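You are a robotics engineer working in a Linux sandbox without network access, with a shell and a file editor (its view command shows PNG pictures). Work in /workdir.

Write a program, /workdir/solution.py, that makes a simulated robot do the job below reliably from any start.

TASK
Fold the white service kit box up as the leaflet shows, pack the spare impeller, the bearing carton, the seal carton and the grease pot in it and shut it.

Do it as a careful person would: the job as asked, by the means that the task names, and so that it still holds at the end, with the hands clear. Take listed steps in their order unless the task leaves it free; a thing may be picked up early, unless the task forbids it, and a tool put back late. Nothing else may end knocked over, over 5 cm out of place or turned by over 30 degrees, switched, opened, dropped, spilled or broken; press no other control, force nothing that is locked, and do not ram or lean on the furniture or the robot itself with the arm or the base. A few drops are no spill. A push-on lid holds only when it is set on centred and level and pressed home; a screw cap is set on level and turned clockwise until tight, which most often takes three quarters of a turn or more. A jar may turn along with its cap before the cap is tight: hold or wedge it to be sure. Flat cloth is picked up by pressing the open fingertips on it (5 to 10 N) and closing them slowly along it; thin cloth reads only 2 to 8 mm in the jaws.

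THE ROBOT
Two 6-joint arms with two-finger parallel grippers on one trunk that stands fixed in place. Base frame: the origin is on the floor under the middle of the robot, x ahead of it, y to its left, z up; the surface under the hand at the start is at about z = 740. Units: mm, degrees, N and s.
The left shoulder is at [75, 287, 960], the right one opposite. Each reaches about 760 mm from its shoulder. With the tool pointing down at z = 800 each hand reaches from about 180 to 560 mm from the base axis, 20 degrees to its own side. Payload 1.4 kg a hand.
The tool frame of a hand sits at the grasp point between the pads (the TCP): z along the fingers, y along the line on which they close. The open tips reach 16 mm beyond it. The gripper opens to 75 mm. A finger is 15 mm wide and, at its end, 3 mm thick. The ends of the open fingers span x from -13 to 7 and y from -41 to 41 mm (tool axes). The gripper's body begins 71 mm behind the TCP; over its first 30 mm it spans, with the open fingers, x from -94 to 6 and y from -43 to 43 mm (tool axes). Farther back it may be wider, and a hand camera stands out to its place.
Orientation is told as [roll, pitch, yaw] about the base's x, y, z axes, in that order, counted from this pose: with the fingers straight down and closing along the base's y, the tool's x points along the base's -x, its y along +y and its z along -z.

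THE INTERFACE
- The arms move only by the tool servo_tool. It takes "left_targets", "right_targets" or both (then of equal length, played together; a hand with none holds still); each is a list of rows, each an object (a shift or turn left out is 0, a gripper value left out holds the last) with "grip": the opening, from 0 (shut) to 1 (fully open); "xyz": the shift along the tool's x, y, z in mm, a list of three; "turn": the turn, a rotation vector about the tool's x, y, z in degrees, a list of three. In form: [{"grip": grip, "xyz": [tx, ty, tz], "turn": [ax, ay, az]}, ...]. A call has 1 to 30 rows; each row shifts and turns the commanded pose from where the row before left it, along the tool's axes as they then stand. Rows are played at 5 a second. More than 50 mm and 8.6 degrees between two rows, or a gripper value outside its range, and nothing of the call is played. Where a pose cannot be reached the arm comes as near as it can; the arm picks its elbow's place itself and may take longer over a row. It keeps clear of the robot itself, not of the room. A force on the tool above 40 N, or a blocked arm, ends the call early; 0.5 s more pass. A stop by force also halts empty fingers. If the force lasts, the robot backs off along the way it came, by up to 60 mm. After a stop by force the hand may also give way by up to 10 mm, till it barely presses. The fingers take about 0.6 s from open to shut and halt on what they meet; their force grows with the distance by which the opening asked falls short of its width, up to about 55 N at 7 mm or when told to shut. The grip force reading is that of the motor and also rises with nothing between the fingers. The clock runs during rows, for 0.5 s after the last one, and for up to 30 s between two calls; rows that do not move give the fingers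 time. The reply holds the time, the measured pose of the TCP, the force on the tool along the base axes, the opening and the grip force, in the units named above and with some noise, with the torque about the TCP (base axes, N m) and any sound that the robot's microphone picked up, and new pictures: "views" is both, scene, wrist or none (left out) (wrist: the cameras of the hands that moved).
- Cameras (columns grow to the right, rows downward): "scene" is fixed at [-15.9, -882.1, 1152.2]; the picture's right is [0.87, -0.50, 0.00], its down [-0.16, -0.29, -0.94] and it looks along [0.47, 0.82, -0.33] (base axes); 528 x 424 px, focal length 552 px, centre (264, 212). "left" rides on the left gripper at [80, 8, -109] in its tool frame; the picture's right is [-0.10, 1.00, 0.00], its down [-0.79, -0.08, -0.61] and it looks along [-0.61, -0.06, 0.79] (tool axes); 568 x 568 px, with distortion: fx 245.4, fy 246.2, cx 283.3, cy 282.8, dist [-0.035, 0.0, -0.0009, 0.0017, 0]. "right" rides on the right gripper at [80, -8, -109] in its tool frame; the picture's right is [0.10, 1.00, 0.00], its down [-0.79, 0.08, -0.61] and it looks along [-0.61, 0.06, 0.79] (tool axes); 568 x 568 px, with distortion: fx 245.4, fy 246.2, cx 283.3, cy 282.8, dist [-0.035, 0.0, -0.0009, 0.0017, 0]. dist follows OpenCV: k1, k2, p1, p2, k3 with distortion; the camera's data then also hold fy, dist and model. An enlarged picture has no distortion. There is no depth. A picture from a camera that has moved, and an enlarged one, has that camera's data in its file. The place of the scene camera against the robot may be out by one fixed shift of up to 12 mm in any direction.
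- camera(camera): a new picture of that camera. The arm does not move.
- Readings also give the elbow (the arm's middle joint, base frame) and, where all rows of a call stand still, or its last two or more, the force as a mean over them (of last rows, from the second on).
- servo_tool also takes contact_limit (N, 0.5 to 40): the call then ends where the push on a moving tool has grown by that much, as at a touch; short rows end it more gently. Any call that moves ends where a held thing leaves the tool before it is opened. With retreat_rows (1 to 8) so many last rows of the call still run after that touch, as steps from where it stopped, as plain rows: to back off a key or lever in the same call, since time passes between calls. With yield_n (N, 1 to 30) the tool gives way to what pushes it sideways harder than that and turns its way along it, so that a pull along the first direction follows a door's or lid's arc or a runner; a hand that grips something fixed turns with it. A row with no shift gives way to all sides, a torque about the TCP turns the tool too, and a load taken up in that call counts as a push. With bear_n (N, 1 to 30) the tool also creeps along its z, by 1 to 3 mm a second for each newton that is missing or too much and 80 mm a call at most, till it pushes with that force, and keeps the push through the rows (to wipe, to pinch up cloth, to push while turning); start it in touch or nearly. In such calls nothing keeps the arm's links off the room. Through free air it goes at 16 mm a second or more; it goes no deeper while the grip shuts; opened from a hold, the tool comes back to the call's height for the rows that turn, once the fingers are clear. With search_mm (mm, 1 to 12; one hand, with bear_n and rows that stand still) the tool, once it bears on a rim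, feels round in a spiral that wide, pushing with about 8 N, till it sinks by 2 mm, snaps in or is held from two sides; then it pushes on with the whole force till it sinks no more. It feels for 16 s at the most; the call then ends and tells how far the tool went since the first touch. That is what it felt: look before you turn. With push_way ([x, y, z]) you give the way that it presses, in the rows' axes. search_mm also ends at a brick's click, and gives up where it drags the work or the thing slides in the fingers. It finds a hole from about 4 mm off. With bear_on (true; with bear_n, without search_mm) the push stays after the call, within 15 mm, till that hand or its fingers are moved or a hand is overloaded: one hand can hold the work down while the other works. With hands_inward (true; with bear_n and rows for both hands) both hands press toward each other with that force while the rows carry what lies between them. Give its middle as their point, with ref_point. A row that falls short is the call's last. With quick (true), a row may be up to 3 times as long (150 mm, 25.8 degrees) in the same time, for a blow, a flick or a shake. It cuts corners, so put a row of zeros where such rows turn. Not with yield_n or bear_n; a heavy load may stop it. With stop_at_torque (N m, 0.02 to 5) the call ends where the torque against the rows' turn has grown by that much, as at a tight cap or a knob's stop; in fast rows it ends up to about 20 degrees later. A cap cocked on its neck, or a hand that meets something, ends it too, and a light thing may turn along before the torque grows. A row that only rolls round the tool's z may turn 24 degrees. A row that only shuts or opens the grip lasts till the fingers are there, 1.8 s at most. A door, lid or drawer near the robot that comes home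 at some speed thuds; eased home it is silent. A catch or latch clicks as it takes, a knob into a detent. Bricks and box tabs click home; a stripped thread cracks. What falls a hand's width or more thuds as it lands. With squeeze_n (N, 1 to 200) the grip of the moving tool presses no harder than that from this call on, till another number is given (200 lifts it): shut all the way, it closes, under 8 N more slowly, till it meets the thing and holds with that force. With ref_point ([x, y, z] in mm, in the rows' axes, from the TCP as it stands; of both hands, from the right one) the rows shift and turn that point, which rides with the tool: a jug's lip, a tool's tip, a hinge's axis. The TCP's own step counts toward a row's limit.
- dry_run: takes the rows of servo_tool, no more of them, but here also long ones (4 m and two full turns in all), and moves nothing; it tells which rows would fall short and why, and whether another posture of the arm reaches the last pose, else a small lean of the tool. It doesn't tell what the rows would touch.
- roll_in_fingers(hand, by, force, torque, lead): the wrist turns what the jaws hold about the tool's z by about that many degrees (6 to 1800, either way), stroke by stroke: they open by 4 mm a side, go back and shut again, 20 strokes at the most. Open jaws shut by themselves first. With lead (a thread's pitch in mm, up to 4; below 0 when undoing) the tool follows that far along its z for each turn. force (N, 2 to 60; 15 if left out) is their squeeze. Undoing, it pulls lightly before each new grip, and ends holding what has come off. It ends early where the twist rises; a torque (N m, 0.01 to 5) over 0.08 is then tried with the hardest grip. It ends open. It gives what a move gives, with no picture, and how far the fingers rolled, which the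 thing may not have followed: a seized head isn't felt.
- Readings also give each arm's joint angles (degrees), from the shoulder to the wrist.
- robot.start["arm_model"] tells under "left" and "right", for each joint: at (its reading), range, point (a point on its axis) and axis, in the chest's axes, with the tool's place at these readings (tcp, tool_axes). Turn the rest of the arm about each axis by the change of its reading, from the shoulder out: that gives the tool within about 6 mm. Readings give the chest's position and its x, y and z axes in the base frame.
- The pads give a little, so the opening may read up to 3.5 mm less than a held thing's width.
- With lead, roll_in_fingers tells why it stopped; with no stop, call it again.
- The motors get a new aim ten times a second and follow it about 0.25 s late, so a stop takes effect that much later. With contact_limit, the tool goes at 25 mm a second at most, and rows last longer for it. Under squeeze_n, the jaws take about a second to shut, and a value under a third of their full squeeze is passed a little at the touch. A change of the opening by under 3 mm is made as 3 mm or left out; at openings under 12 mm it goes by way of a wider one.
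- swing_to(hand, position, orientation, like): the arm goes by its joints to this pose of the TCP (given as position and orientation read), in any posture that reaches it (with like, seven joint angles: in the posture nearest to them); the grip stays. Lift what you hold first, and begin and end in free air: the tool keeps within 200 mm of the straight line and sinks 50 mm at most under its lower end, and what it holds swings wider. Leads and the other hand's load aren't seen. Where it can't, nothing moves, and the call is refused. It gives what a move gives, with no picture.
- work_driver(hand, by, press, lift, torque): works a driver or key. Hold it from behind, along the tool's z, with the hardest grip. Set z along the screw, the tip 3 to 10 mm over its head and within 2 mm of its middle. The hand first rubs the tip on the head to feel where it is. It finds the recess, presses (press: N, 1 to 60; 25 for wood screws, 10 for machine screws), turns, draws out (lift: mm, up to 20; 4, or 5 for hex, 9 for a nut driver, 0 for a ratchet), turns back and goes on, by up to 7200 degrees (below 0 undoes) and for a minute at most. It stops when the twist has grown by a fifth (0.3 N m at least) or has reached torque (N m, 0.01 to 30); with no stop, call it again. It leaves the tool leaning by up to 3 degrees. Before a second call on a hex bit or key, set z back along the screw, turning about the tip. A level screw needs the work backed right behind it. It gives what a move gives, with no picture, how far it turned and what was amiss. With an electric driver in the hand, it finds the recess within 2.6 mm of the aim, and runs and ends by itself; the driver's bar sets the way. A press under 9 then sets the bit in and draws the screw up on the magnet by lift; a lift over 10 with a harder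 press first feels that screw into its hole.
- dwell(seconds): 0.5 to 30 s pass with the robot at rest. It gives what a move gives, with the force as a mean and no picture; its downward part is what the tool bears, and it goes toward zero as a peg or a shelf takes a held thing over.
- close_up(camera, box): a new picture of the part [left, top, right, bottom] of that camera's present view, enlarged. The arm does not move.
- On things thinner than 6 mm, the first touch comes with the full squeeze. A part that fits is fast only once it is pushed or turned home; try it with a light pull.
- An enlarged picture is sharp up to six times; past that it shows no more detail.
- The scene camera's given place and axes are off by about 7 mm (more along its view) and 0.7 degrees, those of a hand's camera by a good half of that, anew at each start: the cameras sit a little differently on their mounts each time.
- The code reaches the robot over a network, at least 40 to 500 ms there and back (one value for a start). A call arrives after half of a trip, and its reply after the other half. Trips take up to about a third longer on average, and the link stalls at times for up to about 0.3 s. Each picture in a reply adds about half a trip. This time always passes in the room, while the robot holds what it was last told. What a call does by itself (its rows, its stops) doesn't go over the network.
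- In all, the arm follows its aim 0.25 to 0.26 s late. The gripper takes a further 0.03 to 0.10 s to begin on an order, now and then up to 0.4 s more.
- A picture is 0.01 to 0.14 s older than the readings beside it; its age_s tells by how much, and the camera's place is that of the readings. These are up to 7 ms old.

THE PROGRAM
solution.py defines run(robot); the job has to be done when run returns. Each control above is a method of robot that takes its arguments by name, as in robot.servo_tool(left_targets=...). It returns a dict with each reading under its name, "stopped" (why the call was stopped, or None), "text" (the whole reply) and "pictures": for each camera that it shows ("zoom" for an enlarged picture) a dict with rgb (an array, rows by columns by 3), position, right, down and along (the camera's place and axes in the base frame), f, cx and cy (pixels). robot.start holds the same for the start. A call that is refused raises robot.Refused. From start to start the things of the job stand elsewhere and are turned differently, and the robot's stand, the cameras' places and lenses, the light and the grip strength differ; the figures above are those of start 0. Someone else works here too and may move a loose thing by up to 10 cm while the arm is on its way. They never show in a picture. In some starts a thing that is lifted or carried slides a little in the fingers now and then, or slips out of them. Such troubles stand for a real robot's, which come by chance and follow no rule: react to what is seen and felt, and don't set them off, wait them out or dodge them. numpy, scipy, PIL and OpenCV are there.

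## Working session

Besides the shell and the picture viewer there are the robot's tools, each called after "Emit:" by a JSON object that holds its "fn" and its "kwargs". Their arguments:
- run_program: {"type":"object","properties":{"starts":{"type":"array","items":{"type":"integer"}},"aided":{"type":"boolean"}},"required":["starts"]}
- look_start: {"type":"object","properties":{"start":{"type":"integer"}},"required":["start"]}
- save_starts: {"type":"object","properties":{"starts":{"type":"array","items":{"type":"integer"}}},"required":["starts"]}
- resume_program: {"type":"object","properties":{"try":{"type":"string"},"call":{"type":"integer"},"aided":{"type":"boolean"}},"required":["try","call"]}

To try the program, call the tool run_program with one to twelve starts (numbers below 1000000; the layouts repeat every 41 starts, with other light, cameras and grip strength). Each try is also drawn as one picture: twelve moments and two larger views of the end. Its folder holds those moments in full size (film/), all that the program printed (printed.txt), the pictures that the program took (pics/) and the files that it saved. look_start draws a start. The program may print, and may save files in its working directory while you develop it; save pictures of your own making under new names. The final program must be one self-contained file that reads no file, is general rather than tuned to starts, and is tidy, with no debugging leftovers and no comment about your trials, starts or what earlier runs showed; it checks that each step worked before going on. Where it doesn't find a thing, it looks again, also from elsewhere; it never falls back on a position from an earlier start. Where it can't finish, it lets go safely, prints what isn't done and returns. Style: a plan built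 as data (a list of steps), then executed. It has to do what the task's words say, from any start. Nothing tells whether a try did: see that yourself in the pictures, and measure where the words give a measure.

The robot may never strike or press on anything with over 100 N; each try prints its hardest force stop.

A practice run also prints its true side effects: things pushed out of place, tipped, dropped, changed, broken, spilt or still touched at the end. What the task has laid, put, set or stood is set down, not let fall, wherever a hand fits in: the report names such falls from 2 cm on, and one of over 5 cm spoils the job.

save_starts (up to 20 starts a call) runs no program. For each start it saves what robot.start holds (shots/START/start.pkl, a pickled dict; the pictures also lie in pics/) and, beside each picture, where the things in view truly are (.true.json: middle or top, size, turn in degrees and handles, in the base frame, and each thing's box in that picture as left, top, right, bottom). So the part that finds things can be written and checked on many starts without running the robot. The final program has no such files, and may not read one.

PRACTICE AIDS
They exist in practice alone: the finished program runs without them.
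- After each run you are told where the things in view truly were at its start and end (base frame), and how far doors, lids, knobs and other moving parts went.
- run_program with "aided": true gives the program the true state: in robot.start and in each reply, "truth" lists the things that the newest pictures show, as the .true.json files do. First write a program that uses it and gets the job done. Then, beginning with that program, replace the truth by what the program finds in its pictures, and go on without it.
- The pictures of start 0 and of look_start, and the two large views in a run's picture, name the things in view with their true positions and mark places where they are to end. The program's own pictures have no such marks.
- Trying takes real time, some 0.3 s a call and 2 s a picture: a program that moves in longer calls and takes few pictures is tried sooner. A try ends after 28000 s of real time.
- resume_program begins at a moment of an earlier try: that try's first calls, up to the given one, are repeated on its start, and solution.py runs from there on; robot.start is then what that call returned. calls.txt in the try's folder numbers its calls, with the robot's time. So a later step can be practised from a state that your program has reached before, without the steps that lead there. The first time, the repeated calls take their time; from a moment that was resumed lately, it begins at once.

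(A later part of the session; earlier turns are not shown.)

```bash
cd /workdir && cat src/p6_plan.py dev/dv.py && cat dev/sm dev/ls dev/lg
```

```text
# --------------------------------------------------------------------------- the plan

@dataclass
class Step:
    """One piece of the job, tried until it is seen to be done."""
    name: str
    action: callable
    arguments: tuple
    stance: tuple               # where the box had best lie for it: x, y, yaw
    likely: dict                # the creases that it moves, and where they should come to rest
    done: callable
    tries: int = 4


def at_least(*bounds):
    """A check that creases, given as pairs of name and angle, have reached these angles."""
    return lambda rig: all(rig.box.angle(name) >= angle for name, angle in bounds)


def make_plan(rig):
    """The leaflet's steps, the packing and the shutting, for the way round that the blank lies."""
    lid_on_right = cosd(rig.box.place[2]) < 0
    near, far = ("right", "left") if lid_on_right else ("left", "right")

    def stance(x, y, yaw=180):
        x = max(x, rig.bench.edge + 45)
        return (x, y, yaw) if lid_on_right else (x, -y, 180 - yaw)

    near_side, far_side = near + " side", far + " side"
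    close, roomy, middle = stance(372, 38), stance(max(420, rig.bench.edge + 155), 35), stance(385, 25)
    plan = [
        Step("lift the far side", raise_edge, (far_side, 42), close, {far_side: 24}, at_least((far_side, 10))),
        Step("fold the far side up", fold_over, (far_side, 145), close, {far_side: 88}, at_least((far_side, 84))),
        Step("lift the near side", lift_edge, (near_side,), roomy, {near_side: 8}, at_least((near_side, 7)), tries=8),
        Step("fold the near side up", fold_over, (near_side, 145), roomy, {near_side: 88}, at_least((near_side, 84)))]
    for end, side in product(("front", "back"), (far, near)):
        ear = f"{side} {end} ear"
        plan.append(Step(f"fold the {ear} in", twist_ear, (ear,), middle, {ear: 92, side + " side": 85}, at_least((ear, 86))))
    plan += [
        Step("lift the front wall", raise_edge, ("front wall", 50, "inner wall", 6), middle,
             {"front wall": 22, "wall top": 2, "inner wall": 2}, at_least(("front wall", 8))),
        Step("roll the front wall into its slots", roll_front, (), middle,
             {"front wall": 90, "wall top": 81, "inner wall": 98, near_side: 89, far_side: 89}, at_least(("front wall", 84))),
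        Step("lift the back wall", raise_back, (58,), middle, {"back wall": 22, "lid": 0}, at_least(("back wall", 12))),
        Step("fold the back wall up", swing_lid, (), middle, {"back wall": 48, "lid": 42}, at_least(("back wall", 36), ("lid", 25)))]
    for wing in (near + " wing", far + " wing"):
        plan.append(Step(f"fold the {wing} in", twist_wing, (wing,), stance(415, 30, 140),
                         {wing: 88, "back wall": 46, "lid": 40}, at_least((wing, 84))))
    last = stance(382, 20, 184)
    plan.append(Step("fold the flap in", twist_flap, (), last, {"flap": 54, "back wall": 42, "lid": 34}, at_least(("flap", 46))))
    for item in rig.items:
        plan.append(Step(f"pack the {item.name}", pack, (item,), None, {}, lambda rig, item=item: packed(rig, item), tries=6))
    plan.append(Step("shut the lid", shut_lid, (), last, {"back wall": 89, "lid": 90, "flap": 84}, at_least(("back wall", 84), ("lid", 85))))
    return plan


def leaflet_gap(rig, place):
    corners = Box(place, rig.box.angles).corners()
    return rig.bench.leaflet_room(np.r_[corners, (corners + np.roll(corners, 1, 0)) / 2]).min()


def feasible(rig, place, action, *arguments):
    """Think an action through with the box at that place."""
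    double = copy(rig)
    double.belief, double.rehearsing = deepcopy(rig.belief), True
    double.belief.x[PLACE] = place
    try:
        action(double, *arguments)
    except Rehearsed:
        return True
    except OutOfReach:
        return False


STANCE_SPREAD = np.array([12, 35, 7.0])     # x, y and yaw: how far the box may lie from a stance


def choose_stance(rig, step):
    """The place nearest to a step's stance at which the box has room and the arms can do it."""
    if abs(change_to(rig.box, step.stance) / STANCE_SPREAD).max() < 1 and leaflet_gap(rig, rig.box.place) > 8:
        yield rig.box.place
    offsets = sorted(grid(range(-4, 5), range(-3, 4), range(-3, 4)).reshape(-1, 3), key=norm)
    places = (place for place in step.stance + offsets * STANCE_SPREAD if leaflet_gap(rig, place) > 18)
    yield from islice(places, 60)


def make_room(rig, places):
    """Set aside the items that the box would come near at any of these places."""
    spot_items(rig, look_round(rig))
    for item in rig.items:
        if item.place is None:
            search(rig, item)
        if not packed(rig, item) and min(Box(place, rig.box.angles).distances(item.place[None]).min() for place in places) < 75:
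            set_aside(rig, item, places)


def move_box(rig, goal):
    """Bring the box toward a goal: in one go if it can be, else as far as the leaflet and the arms allow."""
    start, change = rig.box.place, change_to(rig.box, goal)
    make_room(rig, [start + change * share for share in np.linspace(0, 1, 6)])
    least = min(leaflet_gap(rig, start) - 2, 10)
    for part in ((1, 1, 1), (0.5, 0.5, 0.5), (1, 1, 0), (0, 0, 1), (0, 1, 0), (1, 0, 0), (0.25, 0.25, 0.25)):
        worthwhile = abs(change * part / STANCE_SPREAD).max() > 0.25
        if worthwhile and all(leaflet_gap(rig, start + change * part * share) > least for share in np.linspace(0.1, 1.1, 6)):
            for action in (carry, drag)[:1 + (rig.box.angle("back wall") < 5 and rig.box.angle("front wall") < 5)]:
                with suppress(OutOfReach):
                    return action(rig, start + change * part)
    raise Trouble("the box can't be moved to where it is needed")


def take_stance(rig, step):
    """Move the box until the step can be done where it lies."""
    goal = next((place for place in choose_stance(rig, step) if feasible(rig, place, step.action, *step.arguments)), None)
    if goal is None:
        raise Trouble("there is no place for the box at which that can be done")
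    for _ in range(6):
        off = abs(change_to(rig.box, goal) / STANCE_SPREAD).max()
        if off < 0.25 or (off < 0.8 and feasible(rig, rig.box.place, step.action, *step.arguments)):
            return
        move_box(rig, goal)
        inspect(rig, {})


def let_go(rig):
    """After trouble: take the load off both hands, set down what is held, open and draw back."""
    with suppress(Trouble):
        rig.move({hand: [rig.here(hand)] for hand in HANDS})
    for hand, held in list(rig.held.items()):
        with suppress(Trouble):
            if rig.opening(hand) > held.opening - 15:
                rig.travel(hand, held.shifted(40 * Z))
                set_down(rig, hand, held.p, atand(-held.axes[0, 1], held.axes[1, 1]), np.degrees(np.arcsin(-held.axes[2, 0])))
        if rig.held.pop(hand, None):
            held.item.place = None
    for hand in sorted(HANDS, key=lambda hand: -rig.where(hand)[2]):
        with suppress(Trouble):
            loose = replace(rig.here(hand), opening=min(rig.opening(hand) + 14, FULL_OPENING), bite=0)
            rig.go(hand, loose, rest=2, squeeze_n=200)
            rig.go(hand, loose.backed(25), loose.backed(45).shifted(15 * Z))


def perform(rig, step):
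    """Try a step until it is seen to be done; returns whether it is."""
    for _ in range(step.tries):
        if step.done(rig):
            return True
        for part in ("act", "check"):
            try:
                if part == "check":
                    inspect(rig, step.likely)
                    continue
                if step.stance:
                    take_stance(rig, step)
                step.action(rig, *step.arguments)
            except Trouble as trouble:
                print(f"{step.name}: {trouble}")
                let_go(rig)
    return step.done(rig)


def run(robot):
    rig = Rig(robot)
    survey(rig)
    plan = make_plan(rig)
    for k, step in enumerate(plan):
        if not perform(rig, step):
            print("Not done:", ", ".join(step.name for step in plan[k:]))
            return
    print("The box is folded, packed and shut.")
"""development helpers: counting robot, checkpoints, truth printing, overlays"""
import sys,pickle,os,time,traceback; sys.path.insert(0,'/workdir/dev')
from core import *
import core
np.set_printoptions(precision=1,suppress=True,linewidth=170)
SH={'':'box','right side':'RS','left side':'LS','right front ear':'RFE','left front ear':'LFE','right back ear':'RBE','left back ear':'LBE','front wall':'FW','wall top':'WT','inner wall':'IW','back wall':'BW','lid':'LID','lid flap':'FL','right lid wing':'RW','left lid wing':'LW'}
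PN={'RS':'right side','LS':'left side','RFE':'right front ear','LFE':'left front ear','RBE':'right back ear','LBE':'left back ear','FW':'front wall','WT':'wall top','IW':'inner wall','BW':'back wall','LID':'lid','FL':'flap','RW':'right wing','LW':'left wing'}
AB={v:k for k,v in PN.items()}
def angles(r):
    o={}
    for t in r.get('truth',[]):
        n=t['name'][22:]
        if t['name'].startswith('white') and n in SH: o[SH[n]]=t['now'] if 'now' in t else (*t['centre'],t['yaw'],t['tilt'])
    return o
def things(r): return {i.name:(*t['centre'],t['yaw'],t['tilt']) for t in r.get('truth',[]) for i in KIT if t['name'].endswith(i.name) and not t['name'].startswith('goal') and 'centre' in t}
def log(*a): open('log.txt','a').write(' '.join(map(str,a)).replace('np.float64','')+'\n')
f0=lambda v:','.join(f'{c:.0f}' for c in v).replace('-0,','0,')
class Count:
    def __init__(s,robot,n=0): s._r=robot; s.n=n; s.start=robot.start; s.Refused=robot.Refused; s.last=robot.start; s.true=angles(robot.start); s.things=things(robot.start)
    def __getattr__(s,k):
        f=getattr(s._r,k)
        def g(**kw):
            s.n+=1; r=f(**kw); s.last=r
            if r.get('pictures'): s.true.update(angles(r)); s.things.update(things(r))
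            if r.get('stopped') or (k=='servo_tool' and 'short' in r['text']): log('ODD',s.n,r.get('stopped'),[l for l in r['text'].split('\n') if 'short' in l])
            snd=re.findall('heard:.*',r.get('text',''))
            if snd: log('SOUND',s.n,snd)
            return r
        return g
def small(v):
    v=copy(v); v.rgb=v.rgb.astype(np.uint8); v.masks={}; v.__dict__.pop('red',None); return v
def big(v): v.rgb=v.rgb.astype(np.float32); return v
def save(rig,name):
    d={k:v for k,v in rig.__dict__.items() if k!='robot'}; d['reply']={k:v for k,v in rig.reply.items() if k!='pictures'}
    d['first']={k:small(v) for k,v in rig.first.items()}
    for v in d['first'].values(): v.rgb=v.arms=None
    os.makedirs('ck',exist_ok=True); pickle.dump((rig.robot.n,d,rig.robot.true),open(f'ck/{rig.robot.n}.pkl','wb'))
def load(robot,run,call):
    import glob
    n,d,true=pickle.load(open(glob.glob(f'/workdir/runs/{run}*/ck/{call}.pkl')[0],'rb')); rig=Rig.__new__(Rig); rig.__dict__=d; rig.robot=Count(robot,n); rig.robot.true={**true,**rig.robot.true}
    return rig
def snap(rig,c=(0,0,30),half=60):
    u=rig.first['scene'].project(rig.box.point(c)); x0=np.clip(u[0]-half*1.245,0,528-2.49*half); y0=np.clip(u[1]-half,0,424-2*half)
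    rig.robot.close_up(camera='scene',box=[int(x0),int(y0),int(x0+2.49*half),int(y0+2*half)])
def overlay(view,name):
    im=cv2.resize(np.clip(view.rgb[...,::-1],0,255).astype(np.uint8),None,fx=1.25,fy=1.25)
    if hasattr(view,'marks'):
        for u,g in zip(view.project(view.marks[0]),view.marks[1]): cv2.circle(im,tuple(int(c*1.25+.6) for c in u),1,(0,200,0) if g else (0,0,255),-1)
    if name: os.makedirs('fit',exist_ok=True); cv2.imwrite(f'fit/{name}.jpg',im)
    return im
RIG=[None]; LAST={}; CHEAT=[False]
def install():
  _see=Belief.see_box
  def see(self,view,unsure=()):
    r=_see(self,view,unsure)
    if not unsure and RIG[0]: overlay(view,f'{RIG[0].robot.n:04d}_{view.source[0]}_{int(100*(r or 0))}')
    return r
  Belief.see_box=see
  _play=Rig.play
  def play(self,poses,rows_per_call,*pa,**o):
    try: _play(self,poses,rows_per_call,*pa,**o)
    finally:
        B=self.box; s=f'{self.robot.n} {sys._getframe(3 if sys._getframe(2).f_code.co_name=="go" else 2).f_code.co_name[:9]}'
        for h in poses:
            a=self.aim[h]; p,R=self.pose(h)
            s+=f' {h[0]}@{f0(B.local(self.where(h)))} e{f0(B.axes.T@(self.where(h)-a.p))} r{f0(B.axes.T@rotvec(R@a.axes.T))} F{f0(B.axes.T@self.felt(h))} w{self.opening(h):.0f}/{self.reply[h+"_finger_force"]:.0f}'
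        for k,v in angles(self.robot.last).items():
            if k=='box':
                if k not in LAST or max(abs(np.subtract(v,LAST[k])))>1.5: s+=f' box{f0(v)}'; LAST[k]=v
            elif abs(v-LAST.get(k,0))>1.2: s+=f' {k}={v:.0f}'; LAST[k]=v
        for k,v in things(self.robot.last).items():
            if k in LAST and max(abs(np.subtract(v,LAST[k])))>3: s+=f' {k[:3]}{f0(v)}'
            LAST[k]=v
        log(s)
  Rig.play=play
  _cp=Rig.choose_pair; _ch=Rig.choose
  def rnd(r): return re.sub(r'(\d\.\d)\d+',r'\1',str(r))
  def cp(self,*a): r=_cp(self,*a); self.rehearsing or log('  pair',rnd(r)); return r
  def ch(self,*a): r=_ch(self,*a); self.rehearsing or log('  choose',rnd(r)); return r
  Rig.choose_pair=cp; Rig.choose=ch
  _fb=core.fit_box
  def fb(belief,views,before,unsure):
    rig=RIG[0]; os.makedirs('obs',exist_ok=True); pickle.dump((belief,[small(v) for v in views],before,unsure,dict(rig.robot.true)),open(f'obs/{rig.robot.n:04d}.pkl','wb'))
    r=_fb(belief,views,before,unsure); rig.share=r[0]; return r
  core.fit_box=fb
  _in=core.inspect
  def ins(rig,likely):
    try: _in(rig,likely)
    finally:
        B=rig.box; T=rig.robot.true; o=[]; bad=False
        for k,v in sorted(T.items()):
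            if k=='box': o.append('@'+f0((v[0],v[1],v[3]))+' d'+f0(change_to(Box((v[0],v[1],v[3]),B.angles),B.place))+(f' tilt{v[4]}' if v[4] else '')); continue
            b=B.angle(PN[k])
            if PN[k] in likely or abs(b-v)>4: o.append(f'{k}={v:.0f}'+(f'/{b:.0f}' if abs(b-v)>2 else ''))
            if CHEAT[0] and abs(b-v)>4: rig.belief.expect(PN[k],v,1)
        if 'box' not in T or not rig.robot.last.get('truth'): o=['@'+f0(B.place)]+[f'{AB[k]}~{B.angle(k):.0f}' for k in likely]
        log('SEEN',rig.robot.n,f't{rig.reply["time"]:.0f} s{getattr(rig,"share",0):.2f}',*o)
    save(rig,'')
  core.inspect=ins
  _pf=core.perform
  def pf(rig,step): log('STEP',rig.robot.n,step.name); return _pf(rig,step)
  core.perform=pf
  _si=core.sight_item
  def si(rig,hand,item):
    r=_si(rig,hand,item); t=rig.robot.things.get(item.name)
    log('ITEM',rig.robot.n,item.name[:4],hand[0],'none' if r is None else f'off{r:.0f}','@'+f0(item.place),t and f'd{f0(item.place[:2]-t[:2])} y{(item.yaw-t[3]+45)%90-45:.0f} tilt{t[4]}'); return r
  core.sight_item=si
  _fi=core.fit_item
  def fi(view,item):
    os.makedirs('obs',exist_ok=True); pickle.dump((small(view),item,RIG[0].robot.things.get(item.name)),open(f'obs/item{RIG[0].robot.n:04d}.pkl','wb')); return _fi(view,item)
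  core.fit_item=fi
  core.print=lambda *a: log('SAYS',RIG[0].robot.n,*a)
def begin(robot):
    install(); rig=RIG[0]=Rig(Count(robot)); survey(rig); T=rig.robot.things; b=rig.robot.true.get('box')
    log('SURVEY',rig.robot.n,f't{rig.reply["time"]:.0f}',int(rig.bench.edge),f0(rig.bench.leaflet),b and 'd'+f0(change_to(Box((b[0],b[1],b[3]),rig.box.angles),rig.box.place)),*[i.name[:3]+('-' if i.place is None else f0(i.place[:2]-T[i.name][:2]) if i.name in T else '?') for i in rig.items])
    save(rig,''); return rig
def resume(robot,run,call):
    install(); rig=RIG[0]=load(robot,run,call); return rig
def carry_on(rig,first=0,last=99):
    plan=core.make_plan(rig)
    try:
        for k,st in enumerate(plan):
            if first<=k<=last and not core.perform(rig,st): log('FAILED',k,st.name); return False
    except Exception: log('CRASH',traceback.format_exc()); return False
    log('END',rig.robot.n,rig.reply['time']); return True
def filming(rig,fn,where,half=40):
    old=Rig.play
    def p(self,poses,*a,**k):
        old(self,poses,*a,**k)
        if fn in (sys._getframe(3).f_code.co_name,sys._getframe(2).f_code.co_name): snap(self,where(self),half)
    Rig.play=p
#!/bin/bash
# usage: sm run-prefix : summary lines of logs
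for d in /workdir/runs/$1*; do echo "== $(basename $d)"; grep -E "^(SEEN|SAYS|ITEM|SURVEY|FAILED|CRASH|END|ODD|SOUND|STEP|[A-Za-z]*Error)" $d/log.txt | sed -E 's/^STEP [0-9]+ /#/; s/^SEEN //; s/ the / /g' | cut -c1-${2:-150} | awk '/^#/{printf "%s: ", substr($0,2,22); next}{print}'; done
#!/bin/bash
/workdir/dev/lg $1 | grep -v -E " (drag|land|__exit__) " | sed -E 's/^([0-9]+) [a-z_<>]+ /\1 /; s/ r-?[0-9]+,-?[0-9]+,-?[0-9]+//' | cut -c1-130
#!/bin/bash
# usage: lg [run prefix] ; prints log without travel lines
d=$(ls -d /workdir/runs/${1:-0}* | tail -1); grep -v " travel " $d/log.txt
```

```bash
cd /workdir && cat src/p1_geometry.py src/p3_motion.py
```

```text
import re
from contextlib import suppress
from copy import copy, deepcopy
from dataclasses import dataclass, field, replace
from itertools import islice, product

import cv2
import numpy as np
from scipy.ndimage import gaussian_filter, map_coordinates
from scipy.optimize import least_squares
from scipy.spatial.distance import cdist
from scipy.spatial.transform import Rotation

# --------------------------------------------------------------------------- geometry

X, Y, Z = np.eye(3)
HANDS = ("left", "right")
TABLE = 740.0
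DOWN = np.diag([-1.0, 1.0, -1.0])       # tool axes at orientation [0, 0, 0]


class Trouble(Exception):
    """A step did not go as planned."""


class OutOfReach(Trouble):
    """The arms can't do a step where the things lie."""


class Rehearsed(Exception):
    """A step that was only thought through has come to its first move."""


def wrapped(a):
    return (a + 180) % 360 - 180


def sind(a):
    return np.sin(np.radians(a))


def cosd(a):
    return np.cos(np.radians(a))


def atand(y, x):
    return np.degrees(np.arctan2(y, x))


def norm(v):
    return np.linalg.norm(v, axis=-1)


def unit(v):
    v = np.asarray(v, float)
    return v / (norm(v)[..., None] + 1e-12)


def cross(a, b):
    a, b = np.asarray(a, float), np.asarray(b, float)
    return a[..., [1, 2, 0]] * b[..., [2, 0, 1]] - a[..., [2, 0, 1]] * b[..., [1, 2, 0]]


def grid(xs, ys, zs):
    """All combinations of these coordinates, as an array with a last axis of three."""
    return np.stack(np.meshgrid(xs, ys, zs, indexing="ij"), -1).squeeze().astype(float)


def turn(axis, degrees):
    """Rotation matrix about a unit axis."""
    x, y, z = axis
    c, s = cosd(degrees), sind(degrees)
    k = 1 - c
    return np.array([[c + x * x * k, x * y * k - z * s, x * z * k + y * s],
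                     [y * x * k + z * s, c + y * y * k, y * z * k - x * s],
                     [z * x * k - y * s, z * y * k + x * s, c + z * z * k]])


def spin(vector):
    """Rotation matrix of a rotation vector in degrees."""
    return turn(unit(vector), norm(vector))


def rotvec(matrix):
    return Rotation.from_matrix(matrix).as_rotvec(degrees=True)


def tool_axes(along, toward):
    """Tool axes with z along `along` and x as near to `toward` as can be."""
    z = unit(along)
    x = unit(toward - z * (z @ toward))
    return np.c_[x, cross(z, x), z]


def segment_gaps(a, b):
    """Distances between the segments of a and those of b (each ... x 2 x 3)."""
    da, db, r = a[..., 1, :] - a[..., 0, :], b[..., 1, :] - b[..., 0, :], a[..., 0, :] - b[..., 0, :]
    aa, bb, ab = (da * da).sum(-1) + 1e-9, (db * db).sum(-1) + 1e-9, (da * db).sum(-1)
    ar, br = (da * r).sum(-1), (db * r).sum(-1)
    s = np.clip((ab * br - ar * bb) / (aa * bb - ab * ab + 1e-6), 0, 1)
    t = np.clip((ab * s + br) / bb, 0, 1)
    s = np.clip((ab * t - ar) / aa, 0, 1)
    return norm(r + da * s[..., None] - db * t[..., None])


# --------------------------------------------------------------------------- the arms

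LIMITS = np.array([[-148, 173], [-88, 118], [26, 175], [-88, 88], [2, 178], [-118, 118.0]])
WRIST_TO_TCP = np.array([44, 0, 166.3])
UPPER_ARM, FOREARM, FOREARM_BEND = 264.0, np.hypot(245, 60), atand(60, 245)
STIFFNESS = np.radians([80, 80, 80, 10, 10, 10.0])          # N m a degree
MOST_TORQUE = np.array([12, 12, 12, 3.3, 3.3, 3.3])         # N m, before an arm counts as blocked
MOST_LAG = 108.0                                            # mm, likewise
FLEX = np.array([0.08, 0.06, 0.06, 0.55, 0.55, 0.55])       # degrees a N m, beyond the motors
BACKLASH = np.array([0.19, 0.07, 0.0, 0.02, 0.09, 0.05])    # degrees
FULL_OPENING = 75.0
TIP = 16.0                                                  # the fingertips' z in the tool frame


def side_of(hand):
    return 1 if hand == "right" else -1


def shoulder(hand):
    return np.array([60, -300.0 * side_of(hand), 960])


def chain(hand, q):
    """TCP, tool axes, joint axes and points on them, for six joint angles."""
    s, base = side_of(hand), shoulder(hand)
    r1 = turn(Z, s * q[0])
    p2 = base + r1[:, 0] * 20
    p3 = p2 + r1 @ turn(Y, q[1])[:, 2] * UPPER_ARM
    p4 = p3 + r1 @ turn(Y, q[1] + q[2] - 90) @ [245, 0, 60]
    r4 = r1 @ turn(Y, q[1] + q[2] + q[3] - 180)
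    wrist = p4 - r4[:, 2] * 74
    r5 = r4 @ turn(X, -s * (q[4] - 90))
    axes = r5 @ turn(Z, -s * q[5]) @ DOWN
    joints = np.array([s * Z, r1[:, 1], r1[:, 1], r1[:, 1], -s * r4[:, 0], -s * r5[:, 2]])
    return wrist + axes @ WRIST_TO_TCP, axes, joints, np.array([base, p2, p3, p4, wrist, wrist])


def joints_for(hand, p, axes):
    """Joint angles for a tool pose; beyond the arm's length the elbow comes out straight."""
    s = side_of(hand)
    w = p - axes @ WRIST_TO_TCP - shoulder(hand)
    heading = atand(w[1], w[0])
    m = turn(Z, -heading) @ axes @ DOWN
    pitch = atand(m[0, 2], m[2, 2])
    r, z = np.hypot(w[0], w[1]) - 20 + 74 * sind(pitch), w[2] + 74 * cosd(pitch)
    c = (r * r + z * z - UPPER_ARM ** 2 - FOREARM ** 2) / (2 * UPPER_ARM * FOREARM)
    bend = np.degrees(np.arccos(np.clip(c, -1, 1)))
    q2 = atand(r, z) - atand(FOREARM * sind(bend), UPPER_ARM + FOREARM * cosd(bend))
    q3 = bend + FOREARM_BEND
    roll = np.degrees(np.arcsin(np.clip(m[1, 2], -1, 1)))
    return np.array([s * heading, q2, q3, pitch - q2 - q3 + 180, 90 + s * roll,
                     -s * atand(m[1, 0], m[1, 1])])


def joint_room(q):
    return min((q - LIMITS[:, 0]).min(), (LIMITS[:, 1] - q).min())


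def weight_torque(links):
    """The torque of the arm's own weight at each joint, N m."""
    _, axes, joints, at = links
    centres = np.array([(at[1] + at[2]) / 2, (at[2] + at[3]) / 2, (at[3] + at[4]) / 2,
                        at[4] + axes @ [0, 0, 20], at[4] + axes @ [8, 0, 85]])
    borne = np.triu(np.ones((6, 5)), -1) * [1.5, 1.0, 0.45, 0.4, 0.7] * 9.8e-3
    levers = borne @ centres - borne.sum(1)[:, None] * at
    return (cross(levers, -Z) * joints).sum(1)


def friction(links):
    """How far each joint trails its command in motion, and its resting bias, in degrees."""
    reach = np.hypot(*(links[3][4] - links[3][0])[:2])
    return np.array([0.3, 0.3 + reach / 330, 1.0, 1.0, 1.05, 1.1]), np.array([0, 0.05, 0.4, -0.1, 0.1, 0])


def arm_capsules(hand, q, opening):
    """The arm as segments with radii: two fingers of four segments each, then hand and links."""
    p, axes, joints, at = chain(hand, q)
    parts = []
    for s in (-1, 1):
        y = s * opening / 2
        parts += [[(3, y + s * 2, 14), (0, y + s * 7, -45), 4], [(-3, y + s * 2, 14), (-36, y + s * 4, -17), 3],
                  [(-36, y + s * 4, -17), (-88, y + s * 6, -42), 6], [(-8, y + s * 4, -5), (-25, y + s * 9, -45), 7]]
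    parts += [[(-5, -42, -68), (-5, 42, -68), 12], [(-45, -42, -68), (-45, 42, -68), 12],
              [(-84, -42, -62), (-84, 42, -62), 10], [(-46, 0, -110), (-43, 0, -180), 30],
              [(0, 0, -105), (86, 0, -118), 8], [(86, -8, -116), (86, 8, -116), 14]]
    segments = np.array([part[:2] for part in parts], float) @ axes.T + p
    out, up = -side_of(hand) * joints[4], unit(at[3] - at[4])
    links = [[at[4] + 68 * out - 10 * up, at[4] + 68 * out + 27 * up], [at[3], at[3]], [at[3], at[2]], [at[2], at[1]]]
    return np.concatenate([segments, links]), np.array([part[2] for part in parts] + [31, 48, 26, 32.0])


def body_room(segments, radii):
    """Clearance from the robot's own platform and trunk."""
    x, y, z = segments[:-2].T
    platform = np.hypot(np.maximum(x - 172, 0), np.maximum(z - 868, 0))
    shoulders = np.hypot(x - 70, abs(y) - 300) - 62
    return (np.min([platform, shoulders, x - 105], 0) - radii[:-2]).min()


def arm_room(a, b):
    """Clearance between two sets of capsules."""
    (middle_a, size_a), (middle_b, size_b) = ((s.mean(1), norm(s[:, 1] - s[:, 0]) / 2 + r) for s, r in (a, b))
    apart = cdist(middle_a, middle_b)
    near = apart - size_a[:, None] - size_b <= (apart - a[1][:, None] - b[1]).min() + 1e-6
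    i, k = np.nonzero(near)
    return (segment_gaps(a[0][i], b[0][k]) - a[1][i] - b[1][k]).min()


def beads(segments, radii):
    """Capsules as rows of balls."""
    shares = np.linspace(0, 1, 5)[:, None, None]
    return (segments[:, 0] + (segments[:, 1] - segments[:, 0]) * shares).reshape(-1, 3), np.tile(radii, 5)


# --------------------------------------------------------------------------- the bench and the kit

LEAFLET_WIDTH, LEAFLET_HEIGHT, LEAFLET_DEPTH, LEAFLET_LEAN = 430.0, 290.0, 170.0, 24.0


@dataclass
class Bench:
    """The x of the table's near edge, the place (x, y, yaw) of the leaflet's foot and bare spots aside."""
    edge: float
    leaflet: np.ndarray
    spots: np.ndarray = None

    def leaflet_room(self, points):
        """Distance from the leaflet, which leans back on its stand."""
        x, y, z = np.moveaxis((points - [*self.leaflet[:2], TABLE]) @ turn(Z, self.leaflet[2]), -1, 0)
        return np.max([z * sind(LEAFLET_LEAN) - x * cosd(LEAFLET_LEAN), x - LEAFLET_DEPTH,
                       abs(y) - LEAFLET_WIDTH / 2, z - LEAFLET_HEIGHT], 0)


@dataclass(eq=False)
class Item:
    """A thing to pack. Its coloured part reaches from `foot` up to its top."""
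    name: str
    colour: str
    width: float
    height: float
    square: bool
    foot: float = 0.0
    place: np.ndarray = None    # the middle of its underside
    yaw: float = 0.0

    def corners(self):
        """Points that span its coloured part."""
        count, radius = (4, self.width / 2 ** 0.5) if self.square else (24, self.width / 2)
        angles = self.yaw + 45 + np.arange(count) * 360 / count
        return self.place + np.array([(radius * cosd(a), radius * sind(a), z) for a in angles for z in (self.foot, self.height)])

    def distances(self, points):
        x, y, z = np.moveaxis((points - self.place) @ turn(Z, self.yaw), -1, 0)
        aside = np.maximum(abs(x), abs(y)) if self.square else np.hypot(x, y)
        return np.maximum(aside - self.width / 2, z - self.height)


KIT = [Item("impeller", "black", 54, 18, False), Item("bearing carton", "green", 50, 17, True),
       Item("seal carton", "orange", 42, 19, True), Item("grease pot", "red", 45, 18, False, foot=13)]


# --------------------------------------------------------------------------- the box

CARD = 3.0


@dataclass
class Panel:
    """A panel of the flat blank: u to the box's right, v toward the lid, from the base's middle."""
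    name: str
    parent: str
    outline: list           # the first two points lie on the crease
    creases: tuple = (0,)   # the outline's sides that are creases; the others are cut

    def __post_init__(self):
        self.outline = np.array(self.outline, float)
        flat = np.c_[self.outline, np.full(len(self.outline), CARD / 2)]
        self.hinge = (flat[0] + flat[1]) / 2
        along, inward = unit(flat[1] - flat[0]), flat.mean(0) - self.hinge
        self.out = unit(inward - along * (inward @ along))
        self.axis = cross(self.out, Z)
        sides = np.roll(flat, -1, 0) - flat
        self.normals = unit(cross(sides, Z)) * np.sign(cross(sides[0], inward)[2])
        self.corners = flat
        self.width = ((flat - self.hinge) @ self.out).max()


def both_ways(half):
    """A whole outline from its right half, which begins on the crease."""
    return [(-half[0][0], half[0][1])] + half + [(-u, v) for u, v in half[:0:-1]]


def make_panels():
    panels = [
        Panel("base", None, both_ways([(96.5, -86.6), (96.5, 86.5)]), (0, 1, 2, 3)),
        Panel("front wall", "base", both_ways([(96.5, -86.6), (96.5, -137.7)]), (0, 2)),
        Panel("wall top", "front wall", both_ways([(94.5, -137.7), (94, -144.5)]), (0, 2)),
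        Panel("inner wall", "wall top", both_ways([(94, -144.5), (90.8, -192.8)])),
        Panel("back wall", "base", both_ways([(96.5, 86.5), (96.5, 137.5)]), (0, 2)),
        Panel("lid", "back wall", both_ways([(92, 137.5), (92, 300.4)]), (0, 1, 2, 3)),
        Panel("flap", "lid", both_ways([(86.7, 300.4), (75.1, 343)]))]
    wing = [(92, 299.5), (92, 143), (99.7, 145.5), (108.1, 151.1), (116.9, 160.4), (125.1, 173.4),
            (134.2, 190.6), (134.1, 283.5)]
    ear = [(145.4, 83), (98.7, 83), (98.7, 142.2), (135.7, 142.2), (145.4, 122)]
    for name, s in (("right", 1), ("left", -1)):
        panels += [
            Panel(name + " side", "base", np.array([(96.5, -83), (96.5, 83), (147.4, 83), (147.4, -83)]) * [s, 1], (0, 1, 3)),
            Panel(name + " front ear", name + " side", np.array(ear) * [s, -1]),
            Panel(name + " back ear", name + " side", np.array(ear) * [s, 1]),
            Panel(name + " wing", "lid", np.array(wing) * [s, 1])]
    return panels


PANELS = make_panels()
INDEX = {panel.name: i for i, panel in enumerate(PANELS)}
PANEL = {panel.name: panel for panel in PANELS}
RIM_NORMALS = np.array([np.resize(panel.normals, (8, 3)).T for panel in PANELS])
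RIM_LEVELS = np.array([np.resize((panel.corners * panel.normals).sum(1), 8) for panel in PANELS])


class Box:
    """The box with its place on the table (x, y, yaw), its creases' angles and the panel on which it lies."""

    def __init__(self, place, angles, lying="base"):
        self.place, self.angles = np.array(place, float), np.array(angles, float)
        self.axes = turn(Z, place[2])
        self.origin = np.array([place[0], place[1], TABLE])
        turns, shifts = [self.axes], [self.origin]
        for panel, angle in zip(PANELS[1:], self.angles[1:]):
            i, fold = INDEX[panel.parent], turn(panel.axis, angle)
            turns.append(turns[i] @ fold)
            shifts.append(shifts[i] + turns[i] @ (panel.hinge - fold @ panel.hinge))
        level = self.axes @ turns[INDEX[lying]].T
        self.turns, self.shifts = level @ turns, self.origin + (shifts - shifts[INDEX[lying]]) @ level.T

    def angle(self, name):
        return self.angles[INDEX[name]]

    def folded(self, angles):
        changed = [angles.get(panel.name, angle) for panel, angle in zip(PANELS, self.angles)]
        return Box(angles.get("place", self.place), changed, angles.get("lying", "base"))

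    def point(self, uvz, panel="base"):
        i = INDEX[panel]
        return np.asarray(uvz, float) @ self.turns[i].T + self.shifts[i]

    def way(self, uvz, panel="base"):
        return self.turns[INDEX[panel]] @ np.asarray(uvz, float)

    def corners(self, names=INDEX):
        return np.concatenate([self.point(PANEL[name].corners, name) for name in names])

    def local(self, point):
        return (point - self.origin) @ self.axes

    def beyond_rims(self, local):
        """How far points given in each panel's own frame lie outside its outline."""
        return (local @ RIM_NORMALS - RIM_LEVELS[:, None]).max(2)

    def first_hit(self, eye, points):
        """For each ray from the eye, where it meets a panel: 1 is at the point, inf is never."""
        start, ray = (eye - self.shifts)[:, None] @ self.turns, (points - eye) @ self.turns
        t = (CARD / 2 - start[..., 2]) / np.where(abs(ray[..., 2]) < 1e-6, 1e-6, ray[..., 2])
< truncated lines 369-499 >
...lens.axes = self.belief.camera(hand, self.link_angles(hand), lens.source[2], self.belief.x)
        return self.view(hand, lens.window(points, spare))

    def look(self, hand):
        """Refine the box's place against a hand, and notice if it isn't there."""
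        share = self.belief.see_box(self.view(hand))
        if share is not None and share < 0.4:
            raise Trouble("the box is not where it was")

    # commands

    def forget_command(self, hand):
        """The robot has made the measured pose the commanded one."""
        self.command[hand] = self.read_pose(hand)
        self.wished[hand], self.heading[hand] = joints_for(hand, *self.command[hand]), np.zeros(6)
        bite = self.aim[hand].bite if hand in self.aim else 0
        p, axes = self.pose(hand)
        self.aim[hand] = Aim(p + axes[:, 2] * TIP, axes, self.opening(hand), bite=bite)

    def posture(self, hand, aim):
        """The link angles for an aim, their chain, and the joint torques that its push takes."""
        q = self.belief.link_angles(hand, aim.tcp, aim.axes)
        links = chain(hand, q)
        return q, links, cross(links[2], aim.p - links[3]) @ aim.force / 1000 + links[2] @ aim.torque

    def command_for(self, hand, aim):
        """The pose to command so that the soft, sticky joints bring the tool to the aim."""
        q, links, push = self.posture(hand, aim)
        self.heading[hand] = np.clip(self.heading[hand] + (q - self.wished[hand]) / 0.15, -1, 1)
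        self.wished[hand] = q
        band, bias = friction(links)
        lead = band * self.heading[hand] - bias + push / STIFFNESS
        q = q - FLEX * (weight_torque(links) - push) + BACKLASH * np.clip(lead / 0.3, -1, 1) + lead
        if joint_room(q) < -3:
            raise Trouble(f"the {hand} arm can't reach {aim.p.round()}")
        return chain(hand, np.clip(q, LIMITS[:, 0] + 0.3, LIMITS[:, 1] - 0.3))[:2]

    def move(self, paths, step=10.0, swing=4.0, rest=0, rows_per_call=30, **options):
        """Lead hands through lists of aims, with at most `step` mm and `swing` degrees to a row."""
        saved = dict(self.wished), dict(self.heading)
        poses = {hand: [] for hand in paths}
        last = dict(self.aim)
        try:
            for stage in zip(*paths.values()):
                count = 1
                for hand, aim in zip(paths, stage):
                    before = last[hand]
                    count = max(count, norm(aim.tcp - before.tcp) / step, norm(aim.force - before.force) / 4,
                                norm(rotvec(before.axes.T @ aim.axes)) / swing, abs(aim.opening - before.opening) / 25)
                count = int(np.ceil(count - 1e-3))
                for hand, aim in zip(paths, stage):
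                    between = [last[hand].toward(aim, k / count) for k in range(1, count + 1)]
                    poses[hand] += [(*self.command_for(hand, a), max(a.opening - a.bite, 0)) for a in between]
                    last[hand] = aim
        except Trouble:
            self.wished, self.heading = saved
            raise
        self.aim = last
        self.play({hand: path + path[-1:] * rest for hand, path in poses.items()}, rows_per_call, **options)

    def play(self, poses, rows_per_call, persist=False, **options):
        """Send commanded poses as rows; with persist, go on when the card slips from the fingers."""
        rows, stages = {hand: [] for hand in poses}, []
        before = dict(self.command)
        for k, stage in enumerate(zip(*poses.values())):
            steps = {hand: (p - self.command[hand][0], rotvec(self.command[hand][1].T @ axes))
                     for hand, (p, axes, _) in zip(poses, stage)}
            count = int(max(max(norm(shift) / 49, norm(angle) / 8.5) for shift, angle in steps.values())) + 1
            stages += [k] * count
            for hand, (p, axes, grip) in zip(poses, stage):
                (shift, angle), now = steps[hand], self.command[hand][1]
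                for _ in range(count):
                    row = {"xyz": (now.T @ shift / count).tolist(), "turn": (angle / count).tolist()}
                    if abs(grip - self.grip[hand]) > 0.05:
                        row["grip"], self.grip[hand] = float(np.clip(grip / FULL_OPENING, 0, 1)), grip
                    rows[hand].append(row)
                    now = now @ spin(angle / count)
                self.command[hand] = p, axes
        for first in range(0, len(stages), rows_per_call):
            targets = {hand + "_targets": part[first:first + rows_per_call] for hand, part in rows.items()}
            self.reply = self.robot.servo_tool(**targets, **options)
            stop, short = self.reply["stopped"], "short" in self.reply["text"]
            self.heard += " ".join(re.findall(r"heard:.*", self.reply["text"]))
            if not stop and not short:
                continue
            self.adrift.update(poses if short else HANDS)
            if persist and "left the tool" in (stop or ""):
                k = stages[first + int(re.search(r"row (\d+)", stop).group(1)) - 1]
                count = len(poses[hand]) - k
                left = {h: poses[h][k:] if h in poses else [(*before[h], self.grip[h])] * count for h in HANDS}
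                self.command = {h: self.read_pose(h) for h in HANDS}
                self.grip.update(dict.fromkeys(poses, -1))
                return self.play(left, rows_per_call, persist - 1, **options)
            for hand in poses if short else HANDS:
                self.forget_command(hand)
                self.grip[hand] = -1
            raise Trouble(stop or "a move fell short")

    def wait(self, seconds):
        self.reply = self.robot.dwell(seconds=seconds)

    def go(self, hand, *aims, **options):
        self.move({hand: list(aims)}, **options)

    def land(self, aims):
        """Set fingertips down lightly at their aims, then press where they have come to rest."""
        self.move({hand: [aim.eased().shifted(10 * Z)] for hand, aim in aims.items()}, step=15)
        self.move({hand: [replace(aim.eased(), force=-2 * Z)] for hand, aim in aims.items()}, step=4, rest=1)
        off = {hand: self.where(hand) - aim.p for hand, aim in aims.items()}
        self.move({hand: [aim.shifted(off[hand])] for hand, aim in aims.items()})
        return off

    # travel through free air

    def room(self, hand, q, opening, others, box):
        """How far the arm at these angles keeps from the robot, the table, the box and the leaflet."""
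        segments, radii = arm_capsules(hand, q, opening)
        points, sizes = beads(segments, radii)
        return min(body_room(segments, radii), arm_room((segments, radii), others) - 10,
                   (points[:, 2] - sizes).min() - TABLE - 10, (self.bench.leaflet_room(points) - sizes).min() + 20,
                   (box.distances(points) - sizes).min(), 4 * joint_room(q) + 10)

    def route(self, hand, start, goal, opening):
        """Joint angles that lead from start to goal clear of everything."""
        others, box = self.capsules(other(hand)), self.box
        ends = [self.room(hand, q, opening, others, box) - 2 for q in (start, goal)]

        def clear(a, b):
            for share in np.linspace(0, 1, int(abs(b - a).max() / 2.5) + 2):
                q = a + (b - a) * share
                need = min(22, *(max(room, -15) + abs(q - end).max() * 0.6 for room, end in zip(ends, (start, goal))))
                if self.room(hand, q, opening, others, box) < need:
                    return False
            return True

        def raised(q, by):
            p, axes = chain(hand, q)[:2]
            return np.clip(joints_for(hand, p + by * Z, axes), LIMITS[:, 0] + 5, LIMITS[:, 1] - 5)

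        if clear(start, goal):
            return [start, goal]
        random = np.random.default_rng(0)
        for attempt in range(150):
            lift, scatter = (30, 70, 120, 180)[attempt % 4], min(attempt // 4, 6) * np.array([4, 2, 2, 4, 4, 6])
            path = [start] + [raised(q + random.normal(size=6) * scatter, lift) for q in (start, goal)] + [goal]
            if all(clear(a, b) for a, b in zip(path, path[1:])):
                return path
        raise Trouble(f"no free way for the {hand} arm")

    def travel(self, hand, aim):
        """Go to an aim through free air."""
        offsets = self.belief.x[SLOT[hand]][:6]
        if hand in self.adrift:
            self.forget_command(hand)
            self.reply = self.robot.swing_to(hand=hand, position=self.reply[hand + "_position"],
                                             orientation=self.reply[hand + "_orientation"])
            self.adrift.discard(hand)
        start, goal = (self.belief.link_angles(hand, a.tcp, a.axes) for a in (self.aim[hand], aim))
        path = self.route(hand, start + offsets, goal + offsets, max(aim.opening, self.opening(hand)))
        aims = []
        for a, b in zip(path, path[1:]):
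            count = int(abs(b - a).max() / 5) + 1
            for k in range(1, count + 1):
                p, axes = self.belief.true_pose(hand, a + (b - a) * k / count - offsets)
                aims.append(replace(aim, p=p + axes @ aim.at, axes=axes))
        self.go(hand, *aims[:-1], aims[-1].toward(aim, 1), step=45, swing=8, rest=1)

    def park(self, hand):
        """Go to the watch post: clear of the work, with the whole box in view."""
        s = side_of(hand)
        post = Aim(np.array([280, -320.0 * s, 1000]), turn(Z, 15 * s) @ turn(X, 32 * s) @ DOWN @ turn(Y, -25), FULL_OPENING, 0 * Z)
        if norm(self.aim[hand].tcp - post.tcp) > 1:
            self.travel(hand, post)

    def approach(self, hand, aim, sweep=None):
        """Travel to an aim; the other arm first makes way if it stands in the room needed."""
        if self.rehearsing:
            raise Rehearsed
        sweep = self.sweep(hand, [aim]) if sweep is None else sweep
        if arm_room(sweep, self.capsules(other(hand))) < 35:
            self.park(other(hand))
        try:
            self.travel(hand, aim)
        except Trouble:
            self.park(other(hand))
            self.travel(hand, aim)

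    # choosing among the ways to do a thing

    def sweep(self, hand, aims):
        """The capsules that an arm fills at these aims, both truly and as commanded."""
        parts, steps = [], aims[:1]
        for a, b in zip(aims, aims[1:]):
            count = int(max(norm(b.tcp - a.tcp) / 30, norm(rotvec(a.axes.T @ b.axes)) / 13)) + 1
            steps += [a.toward(b, k / count) for k in range(1, count + 1)]
        for aim in steps:
            q, _, push = self.posture(hand, aim)
            parts += [arm_capsules(hand, q + lead, aim.opening) for lead in (self.belief.x[SLOT[hand]][:6], push / STIFFNESS)]
        return [np.concatenate(part) for part in zip(*parts)]

    def margins(self, hand, aim, box):
        """By how much an aim keeps from each limit, in about comparable units."""
        q, links, push = self.posture(hand, aim)
        commanded = q + push * (FLEX + 1 / STIFFNESS) + friction(links)[0] * np.tanh(2 * push)
        margins = {"joints": min(joint_room(q), joint_room(commanded))}
        if margins["joints"] > 0:
            segments, radii = arm_capsules(hand, q + self.belief.x[SLOT[hand]][:6], aim.opening)
            points, sizes = beads(segments, radii)
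            shaft = (points - aim.tcp) @ aim.axes[:, 2] < -12
            gaps, fingers = box.distances(points) - sizes, np.arange(len(sizes)) % len(radii) < 8
            for name in aim.touching:
                gaps[INDEX[name], fingers] = np.inf
            margins.update(
                load=40 * (1 - abs(push) / MOST_TORQUE).min(),
                lag=(MOST_LAG - norm(chain(hand, commanded)[0] - links[0])) / 2,
                body=min(body_room(segments, radii), body_room(*arm_capsules(hand, commanded, aim.opening))) / 1.5,
                leaflet=(self.bench.leaflet_room(points) - sizes).min() / 1.5,
                table=2 * ((points[:, 2] - sizes)[shaft].min() - TABLE),
                card=6 + 2 * gaps[:, shaft].min())
            if aim.force[2] < -9:
                margins["edge"] = (aim.p[0] - self.bench.edge - 8) / 1.5
            if aim.item:
                rest = [item.distances(points) - sizes for item in self.items if item.name != aim.item.name and item.place is not None]
                margins["things"] = 3 + np.min([gaps[1:].min(0) + 6, *rest])
        return margins

    def rank(self, path, ways, hands=HANDS, keep=1):
        """The best of the ways to call path(box, *way), as (score, hand, way, aims, margins)."""
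        box, shapes, best = self.box, {}, []
        for way in ways:
            aims = path(box, *way)
            for hand in hands:
                least = {}
                for aim in aims:
                    key = tuple(aim.shape.items())
                    if key not in shapes:
                        shapes[key] = box.folded(aim.shape)
                    for name, margin in self.margins(hand, aim, shapes[key]).items():
                        least[name] = min(margin, least.get(name, np.inf))
                    score = soft_min(least.values())
                    if min(least.values()) <= 0 or (len(best) == keep and score <= best[-1][0]):
                        break
                else:
                    best = sorted(best + [(score, hand, way, aims, least)], key=lambda entry: -entry[0])[:keep]
        return best

    def choose(self, path, ways, hands=HANDS):
        """The hand and the way that suit a one-handed move best."""
        best = self.rank(path, ways, hands)
        if not best:
            raise OutOfReach("neither arm can do that where things lie")
        return best[0][1:3]

    def choose_pair(self, path, ways, helping, helps, margin):
        """The best hand and way for a move, and the best way for the other hand to help."""
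        ways, helps, best = list(ways), list(helps), (-np.inf,)
        for hand in HANDS:
            workers = self.rank(path, ways, [hand], keep=12)
            helpers = self.rank(helping, helps, [other(hand)], keep=len(helps)) if workers else []
            sweeps = {}
            for score, _, way, aims, _ in workers:
                sweep = self.sweep(hand, aims)
                for k, helper in enumerate(helpers):
                    if soft_min([score, helper[0]]) < best[0] + 0.5:
                        break
                    joint = margin(aims, helper[3])
                    if joint <= 0 or soft_min([score, helper[0], joint]) < best[0] + 0.5:
                        continue
                    if k not in sweeps:
                        sweeps[k] = self.sweep(other(hand), helper[3])
                    gap = arm_room(sweep, sweeps[k])
                    if gap > 6:
                        best = max(best, (soft_min([score, helper[0], joint, gap / 2]), hand, way, helper[2]))
        if len(best) == 1:
            raise OutOfReach("the arms can't do that together where the box lies")
        return best[1:]
```

```bash
cd /workdir && dev/sm 074 140
```

```text
== 074_start0
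SURVEY 31 t71 184 624,-120,-14 d-2,1,-1 imp-11,-7 bea-4,-6 sea-12,6 gre-2,6
lift far side: ITEM 36 impe l none @628,172,740 d-11,-7 y-19 tilt0
ITEM 42 impe l none @632,172,740 d-7,-7 y-19 tilt0
ITEM 48 impe l off10 @634,182,740 d-5,3 y-19 tilt0
ITEM 50 impe l none @634,182,740 d-5,3 y-19 tilt0
ITEM 56 impe l none @632,172,740 d-7,-7 y-19 tilt0
ITEM 62 impe l none @632,172,740 d-7,-7 y-19 tilt0
ITEM 68 impe l none @632,172,740 d-7,-7 y-19 tilt0
SAYS 68 lift far side: impeller can't be made out
76 t145 s0.90 LS=0 @428,18,-175 d-2,2,-1
ITEM 81 impe l none @628,172,740 d-11,-7 y-19 tilt0
ITEM 87 impe l none @628,172,740 d-11,-7 y-19 tilt0
ITEM 93 impe l none @632,172,740 d-7,-7 y-19 tilt0
ITEM 99 impe l none @628,172,740 d-11,-7 y-19 tilt0
ITEM 105 impe l none @632,172,740 d-7,-7 y-19 tilt0
ITEM 111 impe l none @632,172,740 d-7,-7 y-19 tilt0
ITEM 117 impe l none @628,172,740 d-11,-7 y-19 tilt0
SAYS 117 lift far side: impeller can't be made out
125 t222 s0.89 LS=0 @428,18,-175 d-2,1,-1
ITEM 130 impe l none @628,172,740 d-11,-7 y-19 tilt0
ITEM 136 impe l none @628,172,740 d-11,-7 y-19 tilt0
ITEM 142 impe l none @628,172,740 d-11,-7 y-19 tilt0
ITEM 148 impe l none @628,172,740 d-11,-7 y-19 tilt0
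ITEM 154 impe l none @628,172,740 d-11,-7 y-19 tilt0
ITEM 160 impe l none @628,172,740 d-11,-7 y-19 tilt0
ITEM 166 impe l none @628,172,740 d-11,-7 y-19 tilt0
SAYS 166 lift far side: impeller can't be made out
174 t299 s0.88 LS=0 @428,18,-175 d-3,2,-1
ITEM 179 impe l none @632,172,740 d-7,-7 y-19 tilt0
ITEM 185 impe l none @628,172,740 d-11,-7 y-19 tilt0
ITEM 191 impe l none @628,172,740 d-11,-7 y-19 tilt0
ITEM 197 impe l none @632,172,740 d-7,-7 y-19 tilt0
ITEM 203 impe l off13 @632,185,740 d-7,6 y-19 tilt0
ITEM 205 impe l none @632,185,740 d-7,6 y-19 tilt0
ITEM 211 impe l none @628,172,740 d-11,-7 y-19 tilt0
SAYS 211 lift far side: impeller can't be made out
219 t368 s0.90 LS=0 @428,18,-175 d-3,2,-1
FAILED 0 lift far side
== 074_start10
SURVEY 33 t74 244 736,140,14 d8,-1,-1 imp6,-9 bea-3,-15 sea6,8 gre3,3
lift far side: ITEM 38 bear l off39 @616,357,740 d9,-2 y0 tilt0
ITEM 40 bear l off1 @616,357,740 d9,-2 y-0 tilt0
ITEM 50 bear l off6 @359,467,740 d11,3 y-0 tilt0
ITEM 52 seal r off11 @419,-270,740 d9,2 y-0 tilt0
ITEM 54 seal r off1 @418,-271,740 d8,1 y-0 tilt0
ITEM 65 seal r off6 @359,-452,740 d9,-3 y-0 tilt0
ITEM 67 grea r off8 @491,-372,740 d10,-1 y26 tilt0
ITEM 78 grea r off8 @458,-417,740 d8,-1 y25 tilt0
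87 t200 s0.89 @446,66,-174 d8,0,0
99 t229 s0.89 @360,38,-178 d7,-1,0
124 t286 s0.90 LS=0/18 @357,39,-176 d7,0,-1
143 t337 s0.89 LS=20/35 @357,39,-176 d8,-1,-0
fold far side up: 165 t393 s0.85 LS=37/46 @345,35,-171 d8,-1,0
177 t428 s0.82 LS=49/38 @350,39,-173 d8,0,-1
189 t454 s0.86 @350,39,-173 d8,0,-1
201 t480 s0.86 @350,39,-173 d8,0,-1
213 t507 s0.86 @350,39,-173 d8,-1,-1
225 t533 s0.86 @351,39,-174 d7,0,0
237 t558 s0.86 @351,39,-174 d8,-1,0
264 t613 s0.80 LBE=-5/-0 LS=49 @335,41,179 d9,-1,-0
276 t654 s0.86 @363,40,180 d8,-1,-1
303 t708 s0.82 LS=52/56 @349,42,173 d8,-1,-1
315 t748 s0.85 @368,37,178 d8,-1,-0
337 t808 s0.85 LS=52 @357,38,173 d9,0,-0
FAILED 1 fold far side up
== 074_start19
SURVEY 32 t67 332 736,-120,-2 d0,-8,-1 imp2,-9 bea-11,-18 sea-15,-4 gre-15,-2
lift far side: ITEM 37 bear l off34 @685,294,740 d2,-12 y-1 tilt0
ITEM 39 bear l off1 @686,294,740 d3,-12 y-1 tilt0
ITEM 49 bear l off8 @410,432,740 d8,-7 y-1 tilt0
ITEM 51 grea r off11 @600,-324,740 d-7,-10 y-1 tilt0
ITEM 53 grea r off1 @599,-323,740 d-8,-9 y-1 tilt0
ITEM 63 grea r off6 @384,-476,740 d-10,-8 y30 tilt0
73 t158 s0.86 @376,41,-177 d0,-4,-1
ODD 95 None ['left hand out of reach, approached as far as arm can: row 1 (row 1: arm would meet other arm; short by 5.0 mm and 0.0 degrees)
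SAYS 95 lift far side: a move fell short
ODD 96 None ['left hand out of reach, approached as far as arm can: row 1 (row 1: arm would meet other arm; short by 10.0 mm and 1.0 degrees
ODD 97 None ['left hand out of reach, approached as far as arm can: row 1 (row 1: arm would meet other arm; short by 12.0 mm and 1.0 degrees
SOUND 104 ['heard: thud, thud']
116 t217 s0.06 LS=0/24 @116,416,-2 d260,-380,-176 tilt165
SAYS 116 lift far side: box can't be made out
SAYS 121 lift far side: box is not where it was
139 t255 s0.07 LS=0/24 @116,417,-2 d260,-381,-176 tilt165
SAYS 139 lift far side: box can't be made out
SAYS 144 lift far side: box is not where it was
162 t292 s0.05 LS=0/24 @116,418,-2 d260,-382,-176 tilt165
SAYS 162 lift far side: box can't be made out
SAYS 167 lift far side: box is not where it was
184 t327 s0.05 LS=0/24 @116,418,-2 d260,-382,-176 tilt165
SAYS 184 lift far side: box can't be made out
FAILED 0 lift far side
== 074_start2
SURVEY 31 t75 176 660,110,-10 d-9,-1,0 imp-10,-4 bea-17,-7 sea-10,11 gre-16,8
lift far side: ITEM 36 impe l off4 @268,384,740 d-10,-0 y2 tilt0
ITEM 46 impe l off5 @361,436,740 d-11,-2 y2 tilt0
56 t141 s0.89 @382,-38,-3 d-9,1,0
77 t195 s0.90 RS=0/17 @382,-38,-3 d-10,1,0
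97 t248 s0.88 RS=18/38 @381,-37,-3 d-9,1,1
fold far side up: 119 t302 s0.70 RS=41/49 @370,-32,-10 d-11,1,-0 tilt1
131 t339 s0.78 RS=54/41 @377,-40,-5 d-9,1,0
153 t401 s0.79 RBE=-6/-0 RS=53/37 @368,-41,-1 d-9,1,1
165 t439 s0.81 @386,-39,-1 d-10,1,1
187 t500 s0.82 RS=53/55 @378,-42,4 d-10,1,0
219 t561 s0.58 RS=53 @376,-41,7 d-9,1,0 tilt1
FAILED 1 fold far side up
```

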